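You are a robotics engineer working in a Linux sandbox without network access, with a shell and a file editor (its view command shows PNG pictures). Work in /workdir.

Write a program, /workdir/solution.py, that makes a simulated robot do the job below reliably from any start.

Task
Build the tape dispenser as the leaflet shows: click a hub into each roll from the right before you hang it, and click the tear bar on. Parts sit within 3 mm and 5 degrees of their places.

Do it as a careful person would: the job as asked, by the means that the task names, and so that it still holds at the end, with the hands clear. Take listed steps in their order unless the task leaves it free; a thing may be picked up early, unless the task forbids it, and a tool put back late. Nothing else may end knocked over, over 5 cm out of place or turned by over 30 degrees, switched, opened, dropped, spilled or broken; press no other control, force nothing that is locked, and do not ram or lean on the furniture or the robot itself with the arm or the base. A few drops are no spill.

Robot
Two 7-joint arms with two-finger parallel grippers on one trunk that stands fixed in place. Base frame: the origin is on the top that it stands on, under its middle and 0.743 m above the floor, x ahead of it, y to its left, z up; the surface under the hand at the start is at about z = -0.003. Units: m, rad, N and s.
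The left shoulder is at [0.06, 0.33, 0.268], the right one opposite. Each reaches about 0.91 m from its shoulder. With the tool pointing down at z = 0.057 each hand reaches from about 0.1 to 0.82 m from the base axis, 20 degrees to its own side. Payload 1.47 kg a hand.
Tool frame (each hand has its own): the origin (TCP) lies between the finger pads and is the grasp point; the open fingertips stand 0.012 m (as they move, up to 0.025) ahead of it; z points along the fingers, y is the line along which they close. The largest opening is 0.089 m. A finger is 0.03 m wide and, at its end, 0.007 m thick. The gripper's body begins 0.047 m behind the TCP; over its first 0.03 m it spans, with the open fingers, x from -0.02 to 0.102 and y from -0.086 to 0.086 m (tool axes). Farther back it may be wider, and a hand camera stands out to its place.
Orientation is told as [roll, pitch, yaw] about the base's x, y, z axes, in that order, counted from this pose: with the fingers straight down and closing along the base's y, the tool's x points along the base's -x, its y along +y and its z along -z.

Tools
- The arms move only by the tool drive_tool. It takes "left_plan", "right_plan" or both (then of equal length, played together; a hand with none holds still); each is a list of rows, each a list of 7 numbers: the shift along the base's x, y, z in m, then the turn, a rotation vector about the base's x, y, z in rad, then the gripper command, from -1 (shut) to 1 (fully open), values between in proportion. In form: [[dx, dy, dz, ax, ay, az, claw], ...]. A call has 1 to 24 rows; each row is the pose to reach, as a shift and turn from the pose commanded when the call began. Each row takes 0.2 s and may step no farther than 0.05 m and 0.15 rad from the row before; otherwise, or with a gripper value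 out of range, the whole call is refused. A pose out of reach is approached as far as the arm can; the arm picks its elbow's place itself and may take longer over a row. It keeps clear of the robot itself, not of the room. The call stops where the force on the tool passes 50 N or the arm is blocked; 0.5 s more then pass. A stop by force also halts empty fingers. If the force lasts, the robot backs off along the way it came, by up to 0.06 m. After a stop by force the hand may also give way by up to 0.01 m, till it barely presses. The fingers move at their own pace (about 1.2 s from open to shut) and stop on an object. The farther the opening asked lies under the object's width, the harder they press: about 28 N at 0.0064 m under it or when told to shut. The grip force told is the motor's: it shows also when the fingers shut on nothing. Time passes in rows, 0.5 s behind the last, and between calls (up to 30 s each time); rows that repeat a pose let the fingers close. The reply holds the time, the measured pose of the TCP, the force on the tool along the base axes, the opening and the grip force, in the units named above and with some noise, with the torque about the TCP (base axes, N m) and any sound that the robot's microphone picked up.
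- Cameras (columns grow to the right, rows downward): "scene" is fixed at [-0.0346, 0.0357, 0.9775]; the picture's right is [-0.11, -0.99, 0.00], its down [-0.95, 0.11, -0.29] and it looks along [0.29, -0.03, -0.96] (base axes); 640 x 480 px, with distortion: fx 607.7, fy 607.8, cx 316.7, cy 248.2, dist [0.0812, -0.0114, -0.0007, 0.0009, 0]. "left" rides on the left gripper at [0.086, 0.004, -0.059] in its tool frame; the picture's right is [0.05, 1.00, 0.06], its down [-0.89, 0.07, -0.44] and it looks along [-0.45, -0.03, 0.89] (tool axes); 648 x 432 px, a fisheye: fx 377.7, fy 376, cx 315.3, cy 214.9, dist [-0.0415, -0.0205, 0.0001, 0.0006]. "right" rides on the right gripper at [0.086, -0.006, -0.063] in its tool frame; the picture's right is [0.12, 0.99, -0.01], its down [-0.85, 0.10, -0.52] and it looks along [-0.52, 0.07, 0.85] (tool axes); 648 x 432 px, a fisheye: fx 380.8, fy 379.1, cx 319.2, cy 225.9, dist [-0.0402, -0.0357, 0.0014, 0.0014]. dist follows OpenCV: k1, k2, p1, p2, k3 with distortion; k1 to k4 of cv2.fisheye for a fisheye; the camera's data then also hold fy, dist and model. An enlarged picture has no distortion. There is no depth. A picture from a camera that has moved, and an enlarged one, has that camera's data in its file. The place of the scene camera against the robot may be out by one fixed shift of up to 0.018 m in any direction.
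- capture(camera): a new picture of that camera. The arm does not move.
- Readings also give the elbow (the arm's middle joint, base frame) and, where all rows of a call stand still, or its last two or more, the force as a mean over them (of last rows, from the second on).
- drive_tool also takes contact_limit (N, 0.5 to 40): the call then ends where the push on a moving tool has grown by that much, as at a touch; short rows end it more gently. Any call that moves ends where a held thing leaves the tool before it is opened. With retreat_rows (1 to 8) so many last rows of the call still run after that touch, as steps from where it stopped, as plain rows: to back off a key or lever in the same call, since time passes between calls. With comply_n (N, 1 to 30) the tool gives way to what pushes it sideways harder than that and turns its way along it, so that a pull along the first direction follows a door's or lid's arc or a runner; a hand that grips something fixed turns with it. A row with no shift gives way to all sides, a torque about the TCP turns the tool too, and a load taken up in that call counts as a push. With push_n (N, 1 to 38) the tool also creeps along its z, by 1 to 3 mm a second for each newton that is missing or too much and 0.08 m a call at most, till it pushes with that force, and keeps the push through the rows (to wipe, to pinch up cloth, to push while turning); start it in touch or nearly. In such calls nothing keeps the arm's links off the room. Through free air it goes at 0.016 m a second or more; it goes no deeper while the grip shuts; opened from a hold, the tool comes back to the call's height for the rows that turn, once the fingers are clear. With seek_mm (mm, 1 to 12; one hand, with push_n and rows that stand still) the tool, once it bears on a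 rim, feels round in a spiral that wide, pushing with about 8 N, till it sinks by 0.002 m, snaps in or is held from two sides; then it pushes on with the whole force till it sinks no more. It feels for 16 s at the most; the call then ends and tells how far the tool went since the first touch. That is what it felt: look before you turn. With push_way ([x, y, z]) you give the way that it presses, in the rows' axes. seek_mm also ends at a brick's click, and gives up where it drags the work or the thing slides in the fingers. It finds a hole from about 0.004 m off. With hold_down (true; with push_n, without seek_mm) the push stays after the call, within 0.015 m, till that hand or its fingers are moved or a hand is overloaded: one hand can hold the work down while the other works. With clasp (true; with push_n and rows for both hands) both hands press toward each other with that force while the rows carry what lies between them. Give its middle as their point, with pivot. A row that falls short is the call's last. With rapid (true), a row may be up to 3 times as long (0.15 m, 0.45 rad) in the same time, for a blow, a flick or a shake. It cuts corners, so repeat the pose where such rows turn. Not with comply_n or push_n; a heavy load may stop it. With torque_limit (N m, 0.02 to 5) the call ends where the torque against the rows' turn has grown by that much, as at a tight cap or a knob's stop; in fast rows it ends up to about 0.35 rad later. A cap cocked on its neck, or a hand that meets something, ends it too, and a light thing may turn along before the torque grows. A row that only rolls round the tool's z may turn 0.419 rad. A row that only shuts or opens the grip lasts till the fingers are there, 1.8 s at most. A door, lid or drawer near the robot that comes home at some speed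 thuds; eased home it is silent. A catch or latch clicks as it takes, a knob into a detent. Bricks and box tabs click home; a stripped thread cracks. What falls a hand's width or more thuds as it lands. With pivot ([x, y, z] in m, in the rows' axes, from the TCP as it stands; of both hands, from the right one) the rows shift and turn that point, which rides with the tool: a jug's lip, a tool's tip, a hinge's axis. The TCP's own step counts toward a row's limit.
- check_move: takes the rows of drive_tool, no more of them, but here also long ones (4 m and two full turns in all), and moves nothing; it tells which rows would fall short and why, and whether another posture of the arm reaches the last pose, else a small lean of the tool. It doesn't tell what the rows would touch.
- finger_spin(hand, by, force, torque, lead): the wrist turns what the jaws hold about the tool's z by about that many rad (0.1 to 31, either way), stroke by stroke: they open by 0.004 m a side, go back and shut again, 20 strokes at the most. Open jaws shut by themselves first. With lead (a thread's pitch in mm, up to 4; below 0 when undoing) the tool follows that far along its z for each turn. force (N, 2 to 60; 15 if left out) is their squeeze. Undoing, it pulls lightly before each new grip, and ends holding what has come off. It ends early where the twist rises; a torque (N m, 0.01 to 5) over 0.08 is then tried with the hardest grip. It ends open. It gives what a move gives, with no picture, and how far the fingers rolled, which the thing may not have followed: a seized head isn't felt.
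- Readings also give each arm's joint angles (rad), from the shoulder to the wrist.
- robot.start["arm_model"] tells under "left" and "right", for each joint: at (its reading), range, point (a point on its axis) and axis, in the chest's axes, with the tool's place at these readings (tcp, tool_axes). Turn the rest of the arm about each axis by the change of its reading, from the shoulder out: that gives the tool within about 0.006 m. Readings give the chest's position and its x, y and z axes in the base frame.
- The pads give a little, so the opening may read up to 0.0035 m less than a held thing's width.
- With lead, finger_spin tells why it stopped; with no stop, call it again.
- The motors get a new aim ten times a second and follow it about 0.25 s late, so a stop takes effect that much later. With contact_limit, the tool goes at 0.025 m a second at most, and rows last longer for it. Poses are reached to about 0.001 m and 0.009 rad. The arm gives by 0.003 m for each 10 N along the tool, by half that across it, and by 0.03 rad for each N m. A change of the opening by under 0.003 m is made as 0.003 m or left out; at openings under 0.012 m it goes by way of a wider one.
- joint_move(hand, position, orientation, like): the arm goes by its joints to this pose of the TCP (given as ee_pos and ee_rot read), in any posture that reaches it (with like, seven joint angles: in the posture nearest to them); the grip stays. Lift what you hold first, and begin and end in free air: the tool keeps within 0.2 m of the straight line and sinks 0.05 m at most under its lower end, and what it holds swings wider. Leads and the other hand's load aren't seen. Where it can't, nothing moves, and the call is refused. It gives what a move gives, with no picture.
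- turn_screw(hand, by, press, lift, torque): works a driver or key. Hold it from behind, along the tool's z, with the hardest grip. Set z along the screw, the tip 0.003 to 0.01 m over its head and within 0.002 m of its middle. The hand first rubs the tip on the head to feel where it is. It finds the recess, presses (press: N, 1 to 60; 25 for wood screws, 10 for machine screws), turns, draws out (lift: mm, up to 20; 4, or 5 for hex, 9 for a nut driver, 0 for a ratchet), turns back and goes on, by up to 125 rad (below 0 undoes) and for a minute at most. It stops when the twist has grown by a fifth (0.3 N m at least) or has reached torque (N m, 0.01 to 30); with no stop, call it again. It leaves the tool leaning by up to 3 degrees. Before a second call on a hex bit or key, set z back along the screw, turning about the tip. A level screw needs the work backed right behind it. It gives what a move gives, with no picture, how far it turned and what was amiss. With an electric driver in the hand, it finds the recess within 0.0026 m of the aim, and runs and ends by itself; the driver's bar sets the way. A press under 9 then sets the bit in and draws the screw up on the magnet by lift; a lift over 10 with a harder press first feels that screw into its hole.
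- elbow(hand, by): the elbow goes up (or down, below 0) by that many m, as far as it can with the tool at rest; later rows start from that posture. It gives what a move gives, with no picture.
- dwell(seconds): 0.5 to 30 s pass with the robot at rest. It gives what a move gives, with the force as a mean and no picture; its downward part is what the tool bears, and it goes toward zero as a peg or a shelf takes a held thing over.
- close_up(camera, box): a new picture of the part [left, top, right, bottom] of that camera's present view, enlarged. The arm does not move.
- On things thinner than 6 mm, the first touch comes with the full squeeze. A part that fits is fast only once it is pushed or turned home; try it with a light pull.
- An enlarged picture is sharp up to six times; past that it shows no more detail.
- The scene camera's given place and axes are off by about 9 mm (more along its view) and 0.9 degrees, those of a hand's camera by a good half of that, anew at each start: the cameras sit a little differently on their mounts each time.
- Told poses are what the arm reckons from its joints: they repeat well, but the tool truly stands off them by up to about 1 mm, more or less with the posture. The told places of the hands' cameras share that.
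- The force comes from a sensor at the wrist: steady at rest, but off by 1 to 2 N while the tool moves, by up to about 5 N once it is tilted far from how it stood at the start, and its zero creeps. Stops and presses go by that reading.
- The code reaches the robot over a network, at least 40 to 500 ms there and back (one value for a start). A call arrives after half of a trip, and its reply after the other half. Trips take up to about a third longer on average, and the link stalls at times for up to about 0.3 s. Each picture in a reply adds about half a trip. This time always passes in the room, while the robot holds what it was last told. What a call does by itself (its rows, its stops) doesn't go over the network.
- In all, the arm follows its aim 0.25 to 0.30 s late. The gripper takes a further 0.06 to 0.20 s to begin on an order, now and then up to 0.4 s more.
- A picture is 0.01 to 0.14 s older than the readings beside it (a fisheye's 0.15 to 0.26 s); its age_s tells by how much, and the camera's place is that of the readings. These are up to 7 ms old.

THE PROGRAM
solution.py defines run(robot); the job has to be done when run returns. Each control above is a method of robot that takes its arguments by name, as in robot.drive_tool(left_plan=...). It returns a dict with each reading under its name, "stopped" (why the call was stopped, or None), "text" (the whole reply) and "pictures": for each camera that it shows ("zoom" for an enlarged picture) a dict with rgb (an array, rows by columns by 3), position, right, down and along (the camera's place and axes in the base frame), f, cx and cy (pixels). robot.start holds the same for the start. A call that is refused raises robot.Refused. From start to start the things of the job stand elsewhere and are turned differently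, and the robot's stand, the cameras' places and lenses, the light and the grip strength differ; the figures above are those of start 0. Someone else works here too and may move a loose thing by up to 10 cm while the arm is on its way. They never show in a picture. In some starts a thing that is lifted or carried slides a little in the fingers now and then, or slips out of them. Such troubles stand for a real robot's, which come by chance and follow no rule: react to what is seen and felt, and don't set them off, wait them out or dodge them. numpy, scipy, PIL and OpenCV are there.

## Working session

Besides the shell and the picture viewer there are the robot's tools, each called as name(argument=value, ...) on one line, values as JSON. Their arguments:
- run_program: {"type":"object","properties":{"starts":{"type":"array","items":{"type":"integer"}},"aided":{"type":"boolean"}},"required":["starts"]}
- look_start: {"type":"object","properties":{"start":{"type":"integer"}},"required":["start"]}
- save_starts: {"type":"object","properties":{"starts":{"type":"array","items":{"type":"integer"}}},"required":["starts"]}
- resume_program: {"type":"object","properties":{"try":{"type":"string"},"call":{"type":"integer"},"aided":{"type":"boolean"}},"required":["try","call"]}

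Start 0 reads:
t: 0.0
left_ee_pos: [0.4274, 0.1783, 0.2692]
left_ee_rot: [0.0, 0.0, 0.0]
left_ft_force: [0.0, 0.0, 0.0]
left_wrist_torque: [0.0, 0.0, 0.0]
left_width: 0.089
left_grasp_force: 0.0
left_joint angles: [1.279, -0.389, -0.773, 2.19, -0.283, 1.25, -2.503]
left_elbow: [0.0729, 0.414, 0.5531]
right_ee_pos: [0.4116, -0.2111, 0.2995]
right_ee_rot: [-0.001, 0.002, 0.0]
right_ft_force: [0.2, 0.0, -0.2]
right_wrist_torque: [0.0, 0.03, 0.0]
right_width: 0.089
right_grasp_force: 0.0
right_joint angles: [1.136, -0.482, -0.658, 2.189, -0.293, 1.356, -2.541]
right_elbow: [0.047, -0.4329, 0.5472]
chest position: [0.0002, 0.0, 0.2681]
chest axes: [[1.0, -0.0001, 0.0], [0.0001, 1.0, 0.0], [0.0, 0.0, 1.0]]
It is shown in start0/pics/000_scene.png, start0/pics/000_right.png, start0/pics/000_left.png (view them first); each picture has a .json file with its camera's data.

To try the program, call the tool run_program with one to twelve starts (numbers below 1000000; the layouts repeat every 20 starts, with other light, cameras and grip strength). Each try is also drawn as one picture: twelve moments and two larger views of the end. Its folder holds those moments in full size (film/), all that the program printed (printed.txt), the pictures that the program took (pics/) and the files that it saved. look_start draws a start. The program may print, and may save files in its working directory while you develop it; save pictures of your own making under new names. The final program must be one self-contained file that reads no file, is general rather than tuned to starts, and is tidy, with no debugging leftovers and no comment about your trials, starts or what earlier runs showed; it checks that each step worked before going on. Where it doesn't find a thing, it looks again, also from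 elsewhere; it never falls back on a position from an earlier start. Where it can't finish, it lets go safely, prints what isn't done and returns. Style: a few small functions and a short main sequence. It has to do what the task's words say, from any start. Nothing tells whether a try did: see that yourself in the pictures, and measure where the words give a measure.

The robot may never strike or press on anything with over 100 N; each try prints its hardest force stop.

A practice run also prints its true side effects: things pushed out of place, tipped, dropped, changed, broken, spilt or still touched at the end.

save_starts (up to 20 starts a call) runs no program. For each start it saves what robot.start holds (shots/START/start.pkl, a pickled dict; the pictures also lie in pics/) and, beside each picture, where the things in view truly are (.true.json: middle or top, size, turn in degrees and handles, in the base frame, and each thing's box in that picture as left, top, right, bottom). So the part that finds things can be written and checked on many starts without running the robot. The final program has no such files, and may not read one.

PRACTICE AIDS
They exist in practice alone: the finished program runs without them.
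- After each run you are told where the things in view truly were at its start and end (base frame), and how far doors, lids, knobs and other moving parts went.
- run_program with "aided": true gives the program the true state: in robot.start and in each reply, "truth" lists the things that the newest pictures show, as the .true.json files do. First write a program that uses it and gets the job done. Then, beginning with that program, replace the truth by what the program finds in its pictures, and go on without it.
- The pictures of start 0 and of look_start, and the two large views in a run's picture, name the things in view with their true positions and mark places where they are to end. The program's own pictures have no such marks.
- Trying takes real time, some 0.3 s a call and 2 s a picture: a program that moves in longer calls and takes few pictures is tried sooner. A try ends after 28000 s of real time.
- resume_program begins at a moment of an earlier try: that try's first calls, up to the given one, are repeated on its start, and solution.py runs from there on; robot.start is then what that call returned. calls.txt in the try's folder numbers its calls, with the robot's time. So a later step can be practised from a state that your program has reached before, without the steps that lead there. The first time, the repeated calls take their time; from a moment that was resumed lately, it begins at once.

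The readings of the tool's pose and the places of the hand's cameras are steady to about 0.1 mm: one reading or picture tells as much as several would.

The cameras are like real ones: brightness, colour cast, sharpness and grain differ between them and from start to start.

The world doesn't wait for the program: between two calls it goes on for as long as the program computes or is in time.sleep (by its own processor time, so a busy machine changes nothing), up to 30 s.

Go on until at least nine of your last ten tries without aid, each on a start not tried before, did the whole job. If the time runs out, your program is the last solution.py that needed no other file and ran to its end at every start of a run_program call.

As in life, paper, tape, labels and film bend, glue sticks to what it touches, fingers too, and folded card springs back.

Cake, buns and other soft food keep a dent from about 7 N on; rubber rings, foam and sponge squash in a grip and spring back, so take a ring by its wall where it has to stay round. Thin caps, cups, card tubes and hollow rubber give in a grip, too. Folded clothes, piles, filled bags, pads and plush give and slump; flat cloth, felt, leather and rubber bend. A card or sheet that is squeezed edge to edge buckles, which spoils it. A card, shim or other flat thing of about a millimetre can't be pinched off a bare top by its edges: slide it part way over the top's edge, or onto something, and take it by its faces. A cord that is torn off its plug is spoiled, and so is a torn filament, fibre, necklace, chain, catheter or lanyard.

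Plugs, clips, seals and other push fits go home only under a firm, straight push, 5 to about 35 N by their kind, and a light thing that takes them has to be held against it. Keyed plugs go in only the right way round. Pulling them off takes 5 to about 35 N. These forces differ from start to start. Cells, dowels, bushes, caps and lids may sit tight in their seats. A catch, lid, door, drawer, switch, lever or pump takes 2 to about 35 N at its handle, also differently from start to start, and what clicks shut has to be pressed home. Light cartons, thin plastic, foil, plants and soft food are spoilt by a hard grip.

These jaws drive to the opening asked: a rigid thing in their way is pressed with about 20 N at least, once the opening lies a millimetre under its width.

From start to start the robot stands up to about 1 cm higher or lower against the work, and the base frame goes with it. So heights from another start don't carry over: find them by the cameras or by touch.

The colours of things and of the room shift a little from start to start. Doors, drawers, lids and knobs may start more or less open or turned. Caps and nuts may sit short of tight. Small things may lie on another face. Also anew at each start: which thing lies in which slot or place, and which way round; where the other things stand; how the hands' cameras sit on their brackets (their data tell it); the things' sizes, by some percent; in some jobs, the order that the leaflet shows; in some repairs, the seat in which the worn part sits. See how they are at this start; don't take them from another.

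```bash
cd /workdir; ls -laR . | head -50; cat start0/pics/*.json; nproc; free -g; python3 -c "import cv2,scipy,numpy;print(cv2.__version__,scipy.__version__,numpy.__version__)"
```

```text
.:
total 16
drwxr-xr-x  4 agent agent 4096 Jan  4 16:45 .
drwxr-xr-x 22 root  root  4096 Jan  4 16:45 ..
drwxr-xr-x  2 agent agent 4096 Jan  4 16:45 pics
drwxr-xr-x  3 agent agent 4096 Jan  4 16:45 start0

./pics:
total 8
drwxr-xr-x 2 agent agent 4096 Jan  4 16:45 .
drwxr-xr-x 4 agent agent 4096 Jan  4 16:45 ..

./start0:
total 12
drwxr-xr-x 3 agent agent 4096 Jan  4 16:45 .
drwxr-xr-x 4 agent agent 4096 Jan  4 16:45 ..
drwxr-xr-x 2 agent agent 4096 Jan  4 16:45 pics

./start0/pics:
total 1188
drwxr-xr-x 2 agent agent   4096 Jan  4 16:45 .
drwxr-xr-x 3 agent agent   4096 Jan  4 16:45 ..
-rw-r--r-- 1 agent agent    275 Jan  1  1970 000_left.json
-rw-r--r-- 1 agent agent 362437 Jan  1  1970 000_left.png
-rw-r--r-- 1 agent agent    275 Jan  1  1970 000_right.json
-rw-r--r-- 1 agent agent 388794 Jan  1  1970 000_right.png
-rw-r--r-- 1 agent agent    277 Jan  1  1970 000_scene.json
-rw-r--r-- 1 agent agent 439233 Jan  1  1970 000_scene.png
{"position": [0.3404, 0.1823, 0.3278], "right": [-0.0519, 0.9969, -0.06], "down": [0.8928, 0.0732, 0.4444], "along": [0.4474, -0.0305, -0.8938], "f": 377.7, "cx": 315.3, "cy": 214.9, "fy": 376.0, "dist": [-0.0415, -0.0205, 0.0001, 0.0006], "model": "fisheye", "age_s": 0.204}{"position": [0.3263, -0.2158, 0.3634], "right": [-0.1161, 0.9932, 0.0071], "down": [0.849, 0.0955, 0.5197], "along": [0.5154, 0.0664, -0.8544], "f": 380.8, "cx": 319.2, "cy": 225.9, "fy": 379.1, "dist": [-0.0402, -0.0357, 0.0014, 0.0014], "model": "fisheye", "age_s": 0.237}{"position": [-0.0346, 0.0357, 0.9775], "right": [-0.1117, -0.9937, 0.0], "down": [-0.9507, 0.1069, -0.2913], "along":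 [0.2894, -0.0325, -0.9566], "f": 607.7, "cx": 316.7, "cy": 248.2, "fy": 607.8, "dist": [0.0812, -0.0114, -0.0007, 0.0009, 0], "model": "radial", "age_s": 0.1}2
               total        used        free      shared  buff/cache   available
Mem:               3           0           3           0           0           3
Swap:              0           0           0
4.12.0 1.16.1 2.3.5
```

View /workdir/start0/pics/000_scene.png

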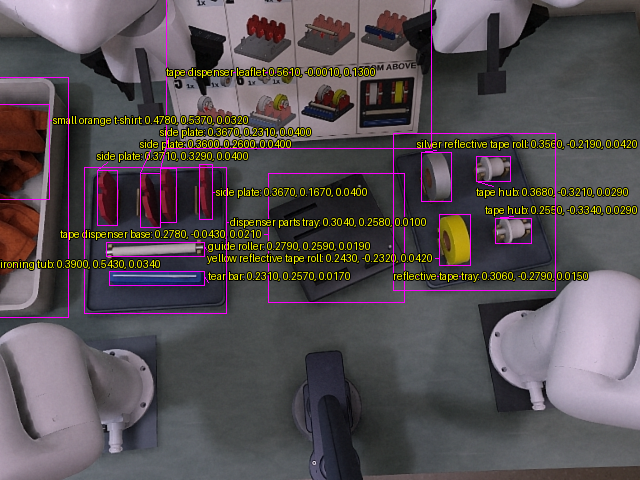

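View /workdir/start0/pics/000_right.png

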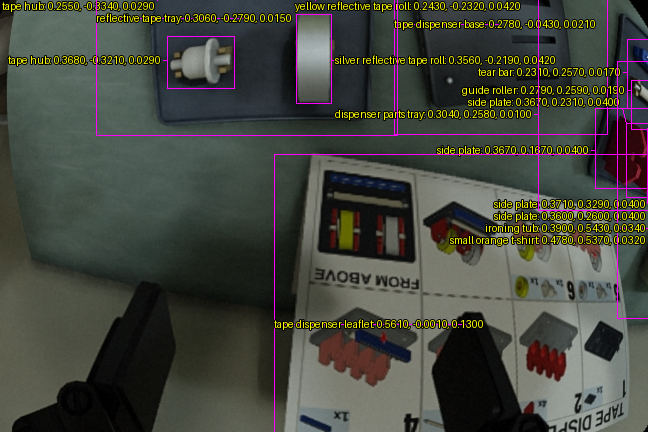

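View /workdir/start0/pics/000_left.png

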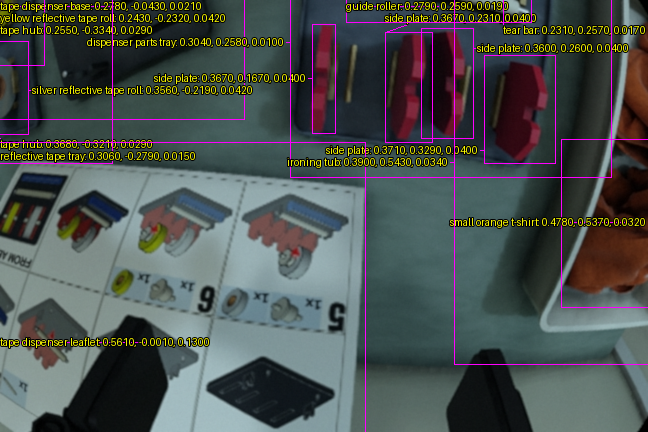

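save_starts(starts=[0,1,2,3,4,5,6,7,8,9,10,11,12,13,14,15,16,17,18,19])

```text
shots/0: start.pkl, pics/000_scene.true.json, pics/000_right.true.json, pics/000_left.true.json
shots/1: start.pkl, pics/000_scene.true.json, pics/000_right.true.json, pics/000_left.true.json
shots/2: start.pkl, pics/000_scene.true.json, pics/000_right.true.json, pics/000_left.true.json
shots/3: start.pkl, pics/000_scene.true.json, pics/000_right.true.json, pics/000_left.true.json
shots/4: start.pkl, pics/000_scene.true.json, pics/000_right.true.json, pics/000_left.true.json
shots/5: start.pkl, pics/000_scene.true.json, pics/000_right.true.json, pics/000_left.true.json
shots/6: start.pkl, pics/000_scene.true.json, pics/000_right.true.json, pics/000_left.true.json
shots/7: start.pkl, pics/000_scene.true.json, pics/000_right.true.json, pics/000_left.true.json
shots/8: start.pkl, pics/000_scene.true.json, pics/000_right.true.json, pics/000_left.true.json
shots/9: start.pkl, pics/000_scene.true.json, pics/000_right.true.json, pics/000_left.true.json
shots/10: start.pkl, pics/000_scene.true.json, pics/000_right.true.json, pics/000_left.true.json
shots/11: start.pkl, pics/000_scene.true.json, pics/000_right.true.json, pics/000_left.true.json
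shots/12: start.pkl, pics/000_scene.true.json, pics/000_right.true.json, pics/000_left.true.json
shots/13: start.pkl, pics/000_scene.true.json, pics/000_right.true.json, pics/000_left.true.json
shots/14: start.pkl, pics/000_scene.true.json, pics/000_right.true.json, pics/000_left.true.json
shots/15: start.pkl, pics/000_scene.true.json, pics/000_right.true.json, pics/000_left.true.json
shots/16: start.pkl, pics/000_scene.true.json, pics/000_right.true.json, pics/000_left.true.json
shots/17: start.pkl, pics/000_scene.true.json, pics/000_right.true.json, pics/000_left.true.json
shots/18: start.pkl, pics/000_scene.true.json, pics/000_right.true.json, pics/000_left.true.json
shots/19: start.pkl, pics/000_scene.true.json, pics/000_right.true.json, pics/000_left.true.json
```

look_start(start=1)

```text
t: 0.0
left_ee_pos: [0.4627, 0.0189, 0.3186]
left_ee_rot: [0.0, -0.001, 0.0]
left_ft_force: [-0.1, 0.0, 0.0]
left_wrist_torque: [0.0, -0.01, -0.01]
left_width: 0.0888
left_grasp_force: 0.2
left_joint angles: [0.438, 0.103, 0.236, 1.66, -0.024, 1.381, -2.464]
left_elbow: [0.128, 0.2851, 0.5541]
right_ee_pos: [0.4614, -0.3796, 0.3031]
right_ee_rot: [0.0, -0.002, 0.0]
right_ft_force: [0.1, 0.0, 0.0]
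right_wrist_torque: [0.0, 0.01, 0.0]
right_width: 0.0888
right_grasp_force: 0.0
right_joint angles: [1.37, -0.801, -1.063, 2.039, -0.679, 1.567, -2.665]
right_elbow: [0.0671, -0.5279, 0.49]
chest position: [-0.0001, 0.0, 0.2679]
chest axes: [[1.0, 0.0002, 0.0], [-0.0002, 1.0, 0.0], [0.0, 0.0, 1.0]]
pictures: runs/002_start1/pics/000_scene.png, runs/002_start1/pics/000_right.png, runs/002_start1/pics/000_left.png
```

```bash
cd /workdir; ls shots/0 shots/0/pics; cat shots/0/pics/000_scene.true.json | python3 -m json.tool --compact; python3 -c "
import pickle
d=pickle.load(open('shots/0/start.pkl','rb'))
for k,v in d.items():
    if k=='pictures':
        for c,p in v.items(): print(c,{a:(b.shape if hasattr(b,'shape') else b) for a,b in p.items()})
    else: print(k,v)
"
```

```text
shots/0:
pics
start.pkl

shots/0/pics:
000_left.json
000_left.png
000_left.true.json
000_right.json
000_right.png
000_right.true.json
000_scene.json
000_scene.png
000_scene.true.json
{"time_s":0.0,"things":[{"name":"tape dispenser base","centre":[0.278,-0.043,0.021],"size":[0.177,0.177,0.047],"yaw":19.0,"tilt":0,"foot_top_z":[-0.003,0.044],"box":[268,173,404,302]},{"name":"side plate","centre":[0.371,0.329,0.04],"size":[0.008,0.079,0.074],"yaw":88.0,"tilt":0,"foot_top_z":[0.003,0.077],"box":[97,170,117,225]},{"name":"side plate","centre":[0.36,0.26,0.04],"size":[0.008,0.079,0.074],"yaw":96.0,"tilt":0,"foot_top_z":[0.003,0.077],"box":[140,173,160,227]},{"name":"side plate","centre":[0.367,0.231,0.04],"size":[0.008,0.079,0.074],"yaw":88.0,"tilt":0,"foot_top_z":[0.003,0.077],"box":[160,168,176,222]},{"name":"side plate","centre":[0.367,0.167,0.04],"size":[0.008,0.079,0.074],"yaw":88.0,"tilt":0,"foot_top_z":[0.003,0.077],"box":[199,164,212,219]},{"name":"guide roller","centre":[0.279,0.259,0.019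],"size":[0.016,0.016,0.159],"yaw":178.0,"tilt":90,"foot_top_z":[0.009,0.028],"box":[106,242,204,256]},{"name":"silver reflective tape roll","centre":[0.356,-0.219,0.042],"size":[0.079,0.079,0.025],"yaw":7.0,"tilt":90,"foot_top_z":[0.001,0.084],"box":[421,152,451,201]},{"name":"yellow reflective tape roll","centre":[0.243,-0.232,0.042],"size":[0.079,0.079,0.025],"yaw":7.0,"tilt":90,"foot_top_z":[0.001,0.084],"box":[439,214,470,265]},{"name":"tear bar","centre":[0.231,0.257,0.017],"size":[0.147,0.018,0.028],"yaw":84.0,"tilt":0,"foot_top_z":[0.003,0.032],"box":[109,271,204,285]},{"name":"tape hub","centre":[0.368,-0.321,0.029],"size":[0.043,0.043,0.057],"yaw":-173.0,"tilt":90,"foot_top_z":[0.004,0.055],"box":[476,156,510,181]},{"name":"tape hub","centre":[0.255,-0.334,0.029],"size":[0.043,0.043,0.057],"yaw":7.0,"tilt":90,"foot_top_z":[0.004,0.055],"box":[495,218,531,243]},{"name":"tape dispenser leaflet","centre":[0.561,-0.001,0.13],"size":[0.42,0.193,0.265],"yaw":-91.0,"tilt":0,"foot_top_z":[-0.003,0.262],"box":[166,-1,431,148]},{"name":"dispenser parts tray","centre":[0.304,0.258,0.01],"size":[0.226,0.246,0.026],"yaw":-92.0,"tilt":0,"foot_top_z":[-0.003,0.023],"box":[84,167,226,313]},{"name":"reflective tape tray","centre":[0.306,-0.279,0.015],"size":[0.216,0.246,0.035],"yaw":-83.0,"tilt":0,"foot_top_z":[-0.003,0.032],"box":[393,133,555,290]},{"name":"small orange t-shirt","centre":[0.478,0.537,0.032],"corners":[[0.415,0.485,0.007],[0.552,0.431,0.003],[0.57,0.589,0.008],[0.405,0.623,0.011]],"top_z":0.105,"own_corners":[[0.448,0.53,0.002],[0.474,0.52,0.002],[0.539,0.45,0.002],[0.469,0.638,0.002]],"lies_open":0.2,"neck":[0.522,0.564,0.003],"box":[-19,104,49,199]},{"name":"ironing tub","centre":[0.39,0.543,0.034],"size":[0.249,0.387,0.074],"yaw":-93.0,"tilt":0,"foot_top_z":[-0.003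,0.071],"box":[-19,77,68,317]}]}
stopped None
text t: 0.0
left_ee_pos: [0.4274, 0.1783, 0.2692]
left_ee_rot: [0.0, 0.0, 0.0]
left_ft_force: [0.0, 0.0, 0.0]
left_wrist_torque: [0.0, 0.0, 0.0]
left_width: 0.089
left_grasp_force: 0.0
left_joint angles: [1.279, -0.389, -0.773, 2.19, -0.283, 1.25, -2.503]
left_elbow: [0.0729, 0.414, 0.5531]
right_ee_pos: [0.4116, -0.2111, 0.2995]
right_ee_rot: [-0.001, 0.002, 0.0]
right_ft_force: [0.2, 0.0, -0.2]
right_wrist_torque: [0.0, 0.03, 0.0]
right_width: 0.089
right_grasp_force: 0.0
right_joint angles: [1.136, -0.482, -0.658, 2.189, -0.293, 1.356, -2.541]
right_elbow: [0.047, -0.4329, 0.5472]
chest position: [0.0002, 0.0, 0.2681]
chest axes: [[1.0, -0.0001, 0.0], [0.0001, 1.0, 0.0], [0.0, 0.0, 1.0]]
t 0.0
left_ee_pos [0.4274, 0.1783, 0.2692]
left_ee_rot [0.0, 0.0, 0.0]
left_ft_force [0.0, 0.0, 0.0]
left_wrist_torque [0.0, 0.0, 0.0]
left_width 0.089
left_grasp_force 0.0
left_joint angles [1.279, -0.389, -0.773, 2.19, -0.283, 1.25, -2.503]
left_elbow [0.0729, 0.414, 0.5531]
right_ee_pos [0.4116, -0.2111, 0.2995]
right_ee_rot [-0.001, 0.002, 0.0]
right_ft_force [0.2, 0.0, -0.2]
right_wrist_torque [0.0, 0.03, 0.0]
right_width 0.089
right_grasp_force 0.0
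right_joint angles [1.136, -0.482, -0.658, 2.189, -0.293, 1.356, -2.541]
right_elbow [0.047, -0.4329, 0.5472]
chest position [0.0002, 0.0, 0.2681]
chest axes [[1.0, -0.0001, 0.0], [0.0001, 1.0, 0.0], [0.0, 0.0, 1.0]]
scene {'position': (3,), 'right': (3,), 'down': (3,), 'along': (3,), 'f': 607.7, 'cx': 316.7, 'cy': 248.2, 'fy': 607.8, 'dist': (5,), 'model': 'radial', 'age_s': 0.1, 'rgb': (480, 640, 3)}
right {'position': (3,), 'right': (3,), 'down': (3,), 'along': (3,), 'f': 380.8, 'cx': 319.2, 'cy': 225.9, 'fy': 379.1, 'dist': (4,), 'model': 'fisheye', 'age_s': 0.237, 'rgb': (432, 648, 3)}
left {'position': (3,), 'right': (3,), 'down': (3,), 'along': (3,), 'f': 377.7, 'cx': 315.3, 'cy': 214.9, 'fy': 376.0, 'dist': (4,), 'model': 'fisheye', 'age_s': 0.204, 'rgb': (432, 648, 3)}
arm_model {'left': {'at': [1.28002, -0.38938, -0.77318, 2.18986, -0.28292, 1.24878, -2.50367], 'range': [[-3.05433, 3.05433], [-2.02458, 2.05949], [-3.05433, 3.05433], [-0.05236, 3.15905], [-3.05433, 3.05433], [-1.65806, 3.10669], [-3.05433, 3.05433]], 'point': [[0.06, 0.33, 0.0], [0.06, 0.33, 0.0], [0.0281, 0.4366, 0.2711], [0.0732, 0.4138, 0.2854], [0.3662, 0.2239, 0.2479], [0.3662, 0.2239, 0.2479], [0.4273, 0.1786, 0.1509]], 'axis': [[0.0, 0.0, -1.0], [0.958, 0.2867, 0.0], [0.1089, -0.3638, -0.9251], [0.5003, 0.8242, -0.2652], [-0.7627, 0.5645, 0.3156], [0.5949, 0.8038, -0.0003], [-0.0005, 0.0008, 1.0]], 'slides': [False, False, False, False, False, False, False], 'tcp': [0.4274, 0.1785, 0.0011], 'tool_axes': [[-1.0, -0.0008, -0.0005], [-0.0008, 1.0, -0.0008], [0.0005, -0.0008, -1.0]]}, 'right': {'at': [1.13586, -0.48241, -0.65799, 2.18777, -0.29391, 1.35664, -2.54085], 'range': [[-3.05433, 3.05433], [-2.02458, 2.05949], [-3.05433, 3.05433], [-0.05236, 3.15905], [-3.05433, 3.05433], [-1.65806,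 3.10669], [-3.05433, 3.05433]], 'point': [[0.06, -0.33, 0.0], [0.06, -0.33, 0.0], [0.0027, -0.4533, 0.2596], [0.0473, -0.4335, 0.2789], [0.3493, -0.2541, 0.2783], [0.3493, -0.2541, 0.2783], [0.4119, -0.2112, 0.1813]], 'axis': [[0.0, 0.0, 1.0], [-0.9069, 0.4213, 0.0], [-0.1955, -0.4208, 0.8858], [-0.4893, 0.8246, 0.2838], [0.8063, 0.5518, -0.2132], [-0.5646, 0.8254, 0.0008], [-0.001, 0.0003, -1.0]], 'slides': [False, False, False, False, False, False, False], 'tcp': [0.4117, -0.2111, 0.0315], 'tool_axes': [[-1.0, 0.0007, 0.001], [0.0007, 1.0, 0.0003], [-0.001, 0.0003, -1.0]]}}
```

View /workdir/runs/002_start1/pics/000_scene.png

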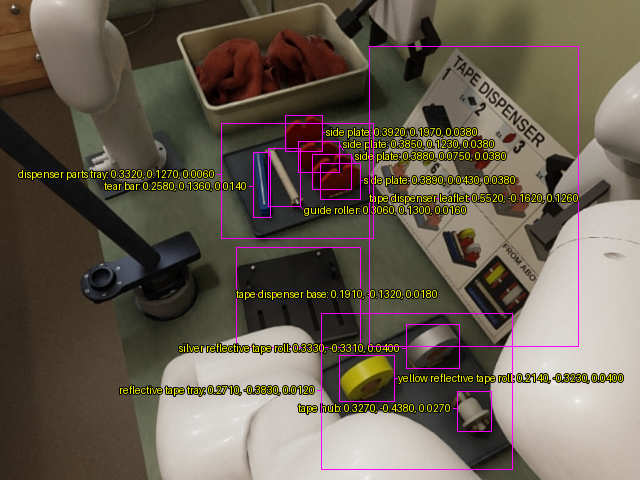

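```bash
cd /workdir; mkdir -p v; cat > mont.py <<'E'
import cv2,numpy as np,sys
def mont(files,cols,out,scale=1.0,labels=None):
    ims=[]
    for i,f in enumerate(files):
        im=cv2.imread(f) if isinstance(f,str) else f.copy()
        if scale!=1: im=cv2.resize(im,None,fx=scale,fy=scale,interpolation=cv2.INTER_AREA if scale<1 else cv2.INTER_CUBIC)
        cv2.putText(im,str(labels[i] if labels else i),(5,18),0,0.6,(0,255,255),2)
        ims.append(im)
    h=max(i.shape[0] for i in ims);w=max(i.shape[1] for i in ims)
    rows=(len(ims)+cols-1)//cols
    M=np.zeros((rows*h,cols*w,3),np.uint8)
    for k,im in enumerate(ims):
        M[k//cols*h:k//cols*h+im.shape[0],k%cols*w:k%cols*w+im.shape[1]]=im
    cv2.imwrite(out,M)
if __name__=='__main__':
    mont(sys.argv[4:],int(sys.argv[2]),sys.argv[1],float(sys.argv[3]),[f.split('/')[-1][:-4] for f in sys.argv[4:]])
E
python3 -c "
from mont import *
mont([f'shots/{i}/pics/000_scene.png' for i in range(10)],4,'v/a.png',0.75)
mont([f'shots/{i}/pics/000_scene.png' for i in range(10,20)],4,'v/b.png',0.75,list(range(10,20)))
"
python3 - <<'E'
import json,pickle,numpy as np
for s in range(20):
    d=pickle.load(open(f'shots/{s}/start.pkl','rb'))
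    th={}
    for c in ['scene','left','right']:
        for t in json.load(open(f'shots/{s}/pics/000_{c}.true.json'))['things']:
            th[(t['name'],tuple(t['centre']))]=t
    p=d['pictures']['scene']
    print('==',s,'cam',p['position'],p['along'],p['f'],p['rgb'].shape,'L',d['left_ee_pos'],'R',d['right_ee_pos'])
    if s<4:
      for k in sorted(th):
        t=th[k]; print('   ',t['name'],t['centre'],t.get('size'),t.get('yaw'),t.get('tilt'),t.get('foot_top_z'))
    else:
      for k in sorted(th):
        t=th[k]
        if any(w in t['name'] for w in ['base','tray','leaflet']): print('   ',t['name'],t['centre'],t.get('size'),t.get('yaw'))
E
```

```text
== 0 cam [-0.0346  0.0357  0.9775] [ 0.2894 -0.0325 -0.9566] 607.7 (480, 640, 3) L [0.4274, 0.1783, 0.2692] R [0.4116, -0.2111, 0.2995]
    dispenser parts tray [0.304, 0.258, 0.01] [0.226, 0.246, 0.026] -92.0 0 [-0.003, 0.023]
    guide roller [0.279, 0.259, 0.019] [0.016, 0.016, 0.159] 178.0 90 [0.009, 0.028]
    ironing tub [0.39, 0.543, 0.034] [0.249, 0.387, 0.074] -93.0 0 [-0.003, 0.071]
    reflective tape tray [0.306, -0.279, 0.015] [0.216, 0.246, 0.035] -83.0 0 [-0.003, 0.032]
    side plate [0.36, 0.26, 0.04] [0.008, 0.079, 0.074] 96.0 0 [0.003, 0.077]
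    side plate [0.367, 0.167, 0.04] [0.008, 0.079, 0.074] 88.0 0 [0.003, 0.077]
    side plate [0.367, 0.231, 0.04] [0.008, 0.079, 0.074] 88.0 0 [0.003, 0.077]
    side plate [0.371, 0.329, 0.04] [0.008, 0.079, 0.074] 88.0 0 [0.003, 0.077]
    silver reflective tape roll [0.356, -0.219, 0.042] [0.079, 0.079, 0.025] 7.0 90 [0.001, 0.084]
    small orange t-shirt [0.478, 0.537, 0.032] None None None None
    tape dispenser base [0.278, -0.043, 0.021] [0.177, 0.177, 0.047] 19.0 0 [-0.003, 0.044]
    tape dispenser leaflet [0.561, -0.001, 0.13] [0.42, 0.193, 0.265] -91.0 0 [-0.003, 0.262]
    tape hub [0.255, -0.334, 0.029] [0.043, 0.043, 0.057] 7.0 90 [0.004, 0.055]
    tape hub [0.368, -0.321, 0.029] [0.043, 0.043, 0.057] -173.0 90 [0.004, 0.055]
    tear bar [0.231, 0.257, 0.017] [0.147, 0.018, 0.028] 84.0 0 [0.003, 0.032]
    yellow reflective tape roll [0.243, -0.232, 0.042] [0.079, 0.079, 0.025] 7.0 90 [0.001, 0.084]
== 1 cam [-0.0182 -0.5403  0.8459] [ 0.29    0.5135 -0.8076] 538.3 (480, 640, 3) L [0.4627, 0.0189, 0.3186] R [0.4614, -0.3796, 0.3031]
    dispenser parts tray [0.332, 0.127, 0.006] [0.235, 0.256, 0.027] -97.0 0 [-0.007, 0.02]
    guide roller [0.306, 0.13, 0.016] [0.016, 0.016, 0.166] 173.0 90 [0.006, 0.025]
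    reflective tape tray [0.271, -0.383, 0.012] [0.225, 0.256, 0.037] -94.0 0 [-0.007, 0.03]
    side plate [0.385, 0.123, 0.038] [0.008, 0.082, 0.077] 69.0 0 [-0.001, 0.076]
    side plate [0.388, 0.075, 0.038] [0.008, 0.082, 0.077] 83.0 0 [-0.001, 0.076]
    side plate [0.389, 0.043, 0.038] [0.008, 0.082, 0.077] 83.0 0 [-0.001, 0.076]
    side plate [0.392, 0.197, 0.038] [0.008, 0.082, 0.077] 83.0 0 [-0.001, 0.076]
    silver reflective tape roll [0.333, -0.331, 0.04] [0.082, 0.082, 0.026] -4.0 90 [-0.003, 0.084]
    tape dispenser base [0.191, -0.132, 0.018] [0.184, 0.184, 0.049] 164.0 0 [-0.007, 0.042]
    tape dispenser leaflet [0.552, -0.162, 0.126] [0.42, 0.193, 0.265] -93.0 0 [-0.007, 0.258]
    tape hub [0.209, -0.431, 0.027] [0.045, 0.045, 0.059] -4.0 90 [0.0, 0.053]
    tape hub [0.327, -0.438, 0.027] [0.045, 0.045, 0.059] -4.0 90 [0.001, 0.053]
    tear bar [0.258, 0.136, 0.014] [0.154, 0.018, 0.03] 69.0 0 [-0.001, 0.029]
    yellow reflective tape roll [0.214, -0.323, 0.04] [0.082, 0.082, 0.026] -3.0 90 [-0.002, 0.082]
== 2 cam [-0.0386  0.0421  0.9527] [ 0.3265 -0.0673 -0.9428] 586.4 (480, 640, 3) L [0.3786, 0.0997, 0.3152] R [0.4164, -0.2019, 0.3106]
    dispenser parts tray [0.333, 0.191, 0.013] [0.23, 0.251, 0.026] -91.0 0 [0.0, 0.026]
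    guide roller [0.308, 0.192, 0.022] [0.016, 0.016, 0.162] -1.0 90 [0.012, 0.031]
    reflective tape tray [0.296, -0.304, 0.018] [0.22, 0.251, 0.036] -96.0 0 [0.0, 0.036]
    side plate [0.399, 0.215, 0.043] [0.008, 0.08, 0.075] 89.0 0 [0.006, 0.081]
    side plate [0.4, 0.265, 0.043] [0.008, 0.08, 0.075] 89.0 0 [0.006, 0.081]
    side plate [0.402, 0.184, 0.043] [0.008, 0.08, 0.075] 100.0 0 [0.006, 0.081]
    side plate [0.403, 0.133, 0.043] [0.008, 0.08, 0.075] 74.0 0 [0.006, 0.081]
    silver reflective tape roll [0.361, -0.255, 0.046] [0.08, 0.08, 0.025] 174.0 90 [0.003, 0.088]
    tape dispenser base [0.31, -0.039, 0.024] [0.18, 0.18, 0.048] 101.0 0 [0.0, 0.048]
    tape dispenser leaflet [0.56, -0.086, 0.132] [0.42, 0.193, 0.265] -93.0 0 [0.0, 0.265]
    tape hub [0.233, -0.347, 0.033] [0.044, 0.044, 0.058] 174.0 90 [0.007, 0.059]
    tape hub [0.348, -0.36, 0.033] [0.044, 0.044, 0.058] 174.0 90 [0.007, 0.059]
    tear bar [0.257, 0.159, 0.015] [0.15, 0.018, 0.029] 82.0 90 [0.006, 0.024]
    yellow reflective tape roll [0.245, -0.243, 0.046] [0.08, 0.08, 0.025] 174.0 90 [0.003, 0.088]
== 3 cam [ 0.0208 -0.1072  0.9519] [ 0.3245  0.1727 -0.93  ] 618.1 (480, 640, 3) L [0.4112, 0.2133, 0.297] R [0.3739, -0.1161, 0.3006]
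    dispenser parts tray [0.418, 0.257, 0.005] [0.216, 0.235, 0.024] -109.0 0 [-0.008, 0.017]
    guide roller [0.395, 0.265, 0.013] [0.015, 0.015, 0.152] 161.0 90 [0.004, 0.022]
    reflective tape tray [0.273, -0.231, 0.009] [0.207, 0.235, 0.034] -97.0 0 [-0.008, 0.026]
    side plate [0.453, 0.171, 0.033] [0.008, 0.075, 0.07] 71.0 0 [-0.002, 0.068]
    side plate [0.468, 0.215, 0.033] [0.008, 0.075, 0.07] 71.0 0 [-0.002, 0.068]
    side plate [0.479, 0.281, 0.033] [0.008, 0.075, 0.07] 59.0 0 [-0.002, 0.068]
    side plate [0.498, 0.304, 0.033] [0.008, 0.075, 0.07] 71.0 0 [-0.002, 0.068]
    silver reflective tape roll [0.334, -0.187, 0.036] [0.075, 0.075, 0.023] 173.0 90 [-0.004, 0.075]
    tape dispenser base [0.252, 0.049, 0.015] [0.169, 0.169, 0.045] -84.0 0 [-0.008, 0.038]
    tape dispenser leaflet [0.603, 0.008, 0.125] [0.42, 0.193, 0.265] -104.0 0 [-0.008, 0.258]
    tape hub [0.213, -0.271, 0.023] [0.041, 0.041, 0.054] 173.0 90 [-0.001, 0.048]
    tape hub [0.322, -0.285, 0.023] [0.041, 0.041, 0.054] 173.0 90 [-0.001, 0.048]
    tear bar [0.347, 0.292, 0.012] [0.141, 0.017, 0.027] 83.0 0 [-0.002, 0.025]
    yellow reflective tape roll [0.226, -0.174, 0.036] [0.075, 0.075, 0.023] 172.0 90 [-0.002, 0.074]
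== 4 cam [-0.0716  0.631   0.7449] [ 0.4515 -0.4403 -0.776 ] 654.2 (480, 640, 3) L [0.4357, 0.4801, 0.2587] R [0.4626, 0.0188, 0.3215]
    dispenser parts tray [0.287, 0.35, 0.006] [0.217, 0.236, 0.025] -82.0
    reflective tape tray [0.368, -0.144, 0.011] [0.207, 0.236, 0.034] -80.0
    tape dispenser base [0.346, 0.104, 0.017] [0.17, 0.17, 0.045] 11.0
    tape dispenser leaflet [0.578, 0.122, 0.127] [0.42, 0.193, 0.265] -80.0
== 5 cam [0.0609 0.1518 0.9516] [ 0.2496 -0.1481 -0.9569] 484.7 (480, 640, 3) L [0.4199, 0.1925, 0.261] R [0.4169, -0.2015, 0.2435]
    dispenser parts tray [0.33, 0.234, 0.006] [0.215, 0.234, 0.024] -103.0
    reflective tape tray [0.403, -0.274, 0.011] [0.206, 0.234, 0.034] -82.0
    tape dispenser base [0.355, -0.066, 0.016] [0.168, 0.168, 0.045] 104.0
    tape dispenser leaflet [0.623, -0.011, 0.126] [0.42, 0.193, 0.265] -79.0
== 6 cam [-0.0231 -0.1317  0.9477] [ 0.2852  0.3379 -0.8969] 505.9 (480, 640, 3) L [0.3849, 0.4442, 0.2901] R [0.4622, -0.0306, 0.2665]
    dispenser parts tray [0.267, 0.353, 0.008] [0.215, 0.233, 0.024] -89.0
    reflective tape tray [0.296, -0.165, 0.013] [0.205, 0.233, 0.034] -83.0
    tape dispenser base [0.313, 0.081, 0.019] [0.168, 0.168, 0.045] -175.0
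    tape dispenser leaflet [0.546, 0.12, 0.129] [0.42, 0.193, 0.265] -88.0
== 7 cam [0.0369 0.0251 0.9773] [ 0.2634 -0.0136 -0.9646] 654.2 (480, 640, 3) L [0.349, 0.1767, 0.3349] R [0.4437, -0.1316, 0.2537]
    dispenser parts tray [0.381, 0.221, 0.009] [0.237, 0.257, 0.027] -102.0
    reflective tape tray [0.29, -0.27, 0.014] [0.226, 0.257, 0.037] -95.0
    tape dispenser base [0.271, -0.007, 0.021] [0.185, 0.185, 0.049] 148.0
    tape dispenser leaflet [0.574, -0.063, 0.129] [0.42, 0.193, 0.265] -100.0
== 8 cam [ 0.0252 -0.1848  0.9794] [ 0.2513  0.1977 -0.9475] 576.2 (480, 640, 3) L [0.3556, 0.1638, 0.3219] R [0.4254, -0.1821, 0.2611]
    dispenser parts tray [0.365, 0.219, 0.013] [0.249, 0.271, 0.028] -99.0
    reflective tape tray [0.299, -0.303, 0.018] [0.238, 0.271, 0.039] -99.0
    tape dispenser base [0.337, -0.045, 0.024] [0.195, 0.195, 0.052] 114.0
    tape dispenser leaflet [0.58, -0.157, 0.131] [0.42, 0.193, 0.265] -96.0
== 9 cam [0.3575 0.8328 0.6022] [-0.1077 -0.8182 -0.5647] 589.9 (480, 640, 3) L [0.493, 0.372, 0.2891] R [0.3863, -0.0642, 0.2864]
    dispenser parts tray [0.402, 0.274, 0.004] [0.223, 0.243, 0.025] -120.0
    tape dispenser base [0.193, 0.109, 0.015] [0.175, 0.175, 0.047] -149.0
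    tape dispenser leaflet [0.532, -0.022, 0.124] [0.42, 0.193, 0.265] -121.0
== 10 cam [-0.0691 -0.2325  1.3016] [ 0.2984  0.1538 -0.942 ] 660.8 (480, 640, 3) L [0.4527, 0.0973, 0.2714] R [0.4229, -0.3262, 0.2876]
    dispenser parts tray [0.339, 0.149, 0.005] [0.223, 0.243, 0.025] -97.0
    reflective tape tray [0.301, -0.361, 0.01] [0.214, 0.243, 0.035] -88.0
    tape dispenser base [0.256, -0.089, 0.015] [0.175, 0.175, 0.047] -72.0
    tape dispenser leaflet [0.583, -0.044, 0.125] [0.42, 0.193, 0.265] -94.0
== 11 cam [0.1151 0.021  0.9796] [ 0.1553 -0.0339 -0.9873] 491.2 (480, 640, 3) L [0.4576, 0.0699, 0.2446] R [0.4014, -0.2316, 0.2829]
    dispenser parts tray [0.31, 0.172, 0.011] [0.235, 0.255, 0.027] -89.0
    reflective tape tray [0.382, -0.308, 0.016] [0.224, 0.255, 0.037] -80.0
    tape dispenser base [0.266, -0.099, 0.022] [0.184, 0.184, 0.049] 10.0
    tape dispenser leaflet [0.612, -0.011, 0.13] [0.42, 0.193, 0.265] -83.0
== 12 cam [ 0.2184 -0.7089  0.6541] [ 0.1423  0.7684 -0.6239] 532.6 (480, 640, 3) L [0.4259, 0.1799, 0.2651] R [0.4441, -0.1299, 0.2615]
    dispenser parts tray [0.315, 0.23, 0.008] [0.245, 0.266, 0.028] -81.0
    reflective tape tray [0.396, -0.272, 0.013] [0.234, 0.266, 0.038] -81.0
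    tape dispenser base [0.372, -0.022, 0.019] [0.191, 0.191, 0.051] 2.0
    tape dispenser leaflet [0.614, -0.014, 0.127] [0.42, 0.193, 0.265] -81.0
== 13 cam [ 0.0112 -0.6306  0.6183] [ 0.4117  0.6547 -0.6339] 635.0 (480, 640, 3) L [0.3322, 0.2071, 0.3502] R [0.3779, -0.1013, 0.3297]
    dispenser parts tray [0.398, 0.26, 0.012] [0.23, 0.25, 0.026] -111.0
    reflective tape tray [0.32, -0.249, 0.017] [0.22, 0.25, 0.036] -102.0
    tape dispenser base [0.335, -0.002, 0.023] [0.18, 0.18, 0.048] -95.0
    tape dispenser leaflet [0.605, -0.067, 0.132] [0.42, 0.193, 0.265] -102.0
== 14 cam [-0.1131 -0.3925  0.8216] [ 0.4206  0.4281 -0.7999] 612.4 (480, 640, 3) L [0.4588, 0.1772, 0.2497] R [0.3902, -0.2483, 0.3285]
    dispenser parts tray [0.382, 0.195, 0.008] [0.224, 0.243, 0.025] -96.0
    reflective tape tray [0.288, -0.298, 0.013] [0.214, 0.243, 0.035] -100.0
    tape dispenser base [0.35, -0.064, 0.019] [0.175, 0.175, 0.047] -12.0
    tape dispenser leaflet [0.579, -0.118, 0.128] [0.42, 0.193, 0.265] -100.0
== 15 cam [-0.1318  0.3604  0.8424] [ 0.4567 -0.4111 -0.789 ] 660.8 (480, 640, 3) L [0.4074, 0.2194, 0.2527] R [0.3542, -0.1664, 0.322]
    dispenser parts tray [0.304, 0.232, 0.003] [0.215, 0.234, 0.024] -104.0
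    reflective tape tray [0.265, -0.285, 0.008] [0.205, 0.234, 0.034] -88.0
    tape dispenser base [0.283, -0.022, 0.014] [0.168, 0.168, 0.045] 40.0
    tape dispenser leaflet [0.536, -0.096, 0.124] [0.42, 0.193, 0.265] -94.0
== 16 cam [0.0585 0.1438 0.9725] [ 0.2759 -0.0767 -0.9581] 595.1 (480, 640, 3) L [0.4642, 0.3349, 0.258] R [0.4473, -0.1175, 0.2536]
    dispenser parts tray [0.372, 0.298, 0.008] [0.222, 0.241, 0.025] -106.0
    reflective tape tray [0.296, -0.221, 0.013] [0.212, 0.241, 0.035] -99.0
    tape dispenser base [0.266, 0.018, 0.019] [0.174, 0.174, 0.046] -97.0
    tape dispenser leaflet [0.587, -0.117, 0.129] [0.42, 0.193, 0.265] -97.0
== 17 cam [ 0.1043 -0.0215  0.9911] [ 0.1579  0.0288 -0.987 ] 589.3 (480, 640, 3) L [0.3959, 0.2391, 0.301] R [0.4434, -0.1319, 0.2791]
    dispenser parts tray [0.379, 0.259, 0.004] [0.225, 0.245, 0.025] -96.0
    reflective tape tray [0.284, -0.249, 0.009] [0.215, 0.245, 0.035] -97.0
    tape dispenser base [0.216, 0.017, 0.015] [0.176, 0.176, 0.047] 83.0
    tape dispenser leaflet [0.586, -0.127, 0.124] [0.42, 0.193, 0.265] -98.0
== 18 cam [-0.0047 -0.5097  0.8285] [ 0.3356  0.5307 -0.7783] 535.8 (480, 640, 3) L [0.3668, 0.1362, 0.3344] R [0.5497, -0.33, 0.2162]
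    dispenser parts tray [0.296, 0.209, 0.006] [0.247, 0.269, 0.028] -79.0
    reflective tape tray [0.348, -0.304, 0.012] [0.237, 0.269, 0.039] -87.0
    tape dispenser base [0.304, -0.052, 0.018] [0.194, 0.194, 0.052] -81.0
    tape dispenser leaflet [0.585, 0.001, 0.125] [0.42, 0.193, 0.265] -86.0
== 19 cam [0.1109 0.6854 0.6336] [ 0.3348 -0.7247 -0.6023] 580.2 (480, 640, 3) L [0.4343, 0.1599, 0.3013] R [0.4387, -0.1472, 0.2948]
    dispenser parts tray [0.417, 0.262, 0.007] [0.239, 0.26, 0.027] -101.0
    reflective tape tray [0.31, -0.284, 0.012] [0.229, 0.26, 0.037] -93.0
    tape dispenser base [0.304, -0.016, 0.018] [0.187, 0.187, 0.05] -115.0
    tape dispenser leaflet [0.604, -0.079, 0.126] [0.42, 0.193, 0.265] -103.0
```

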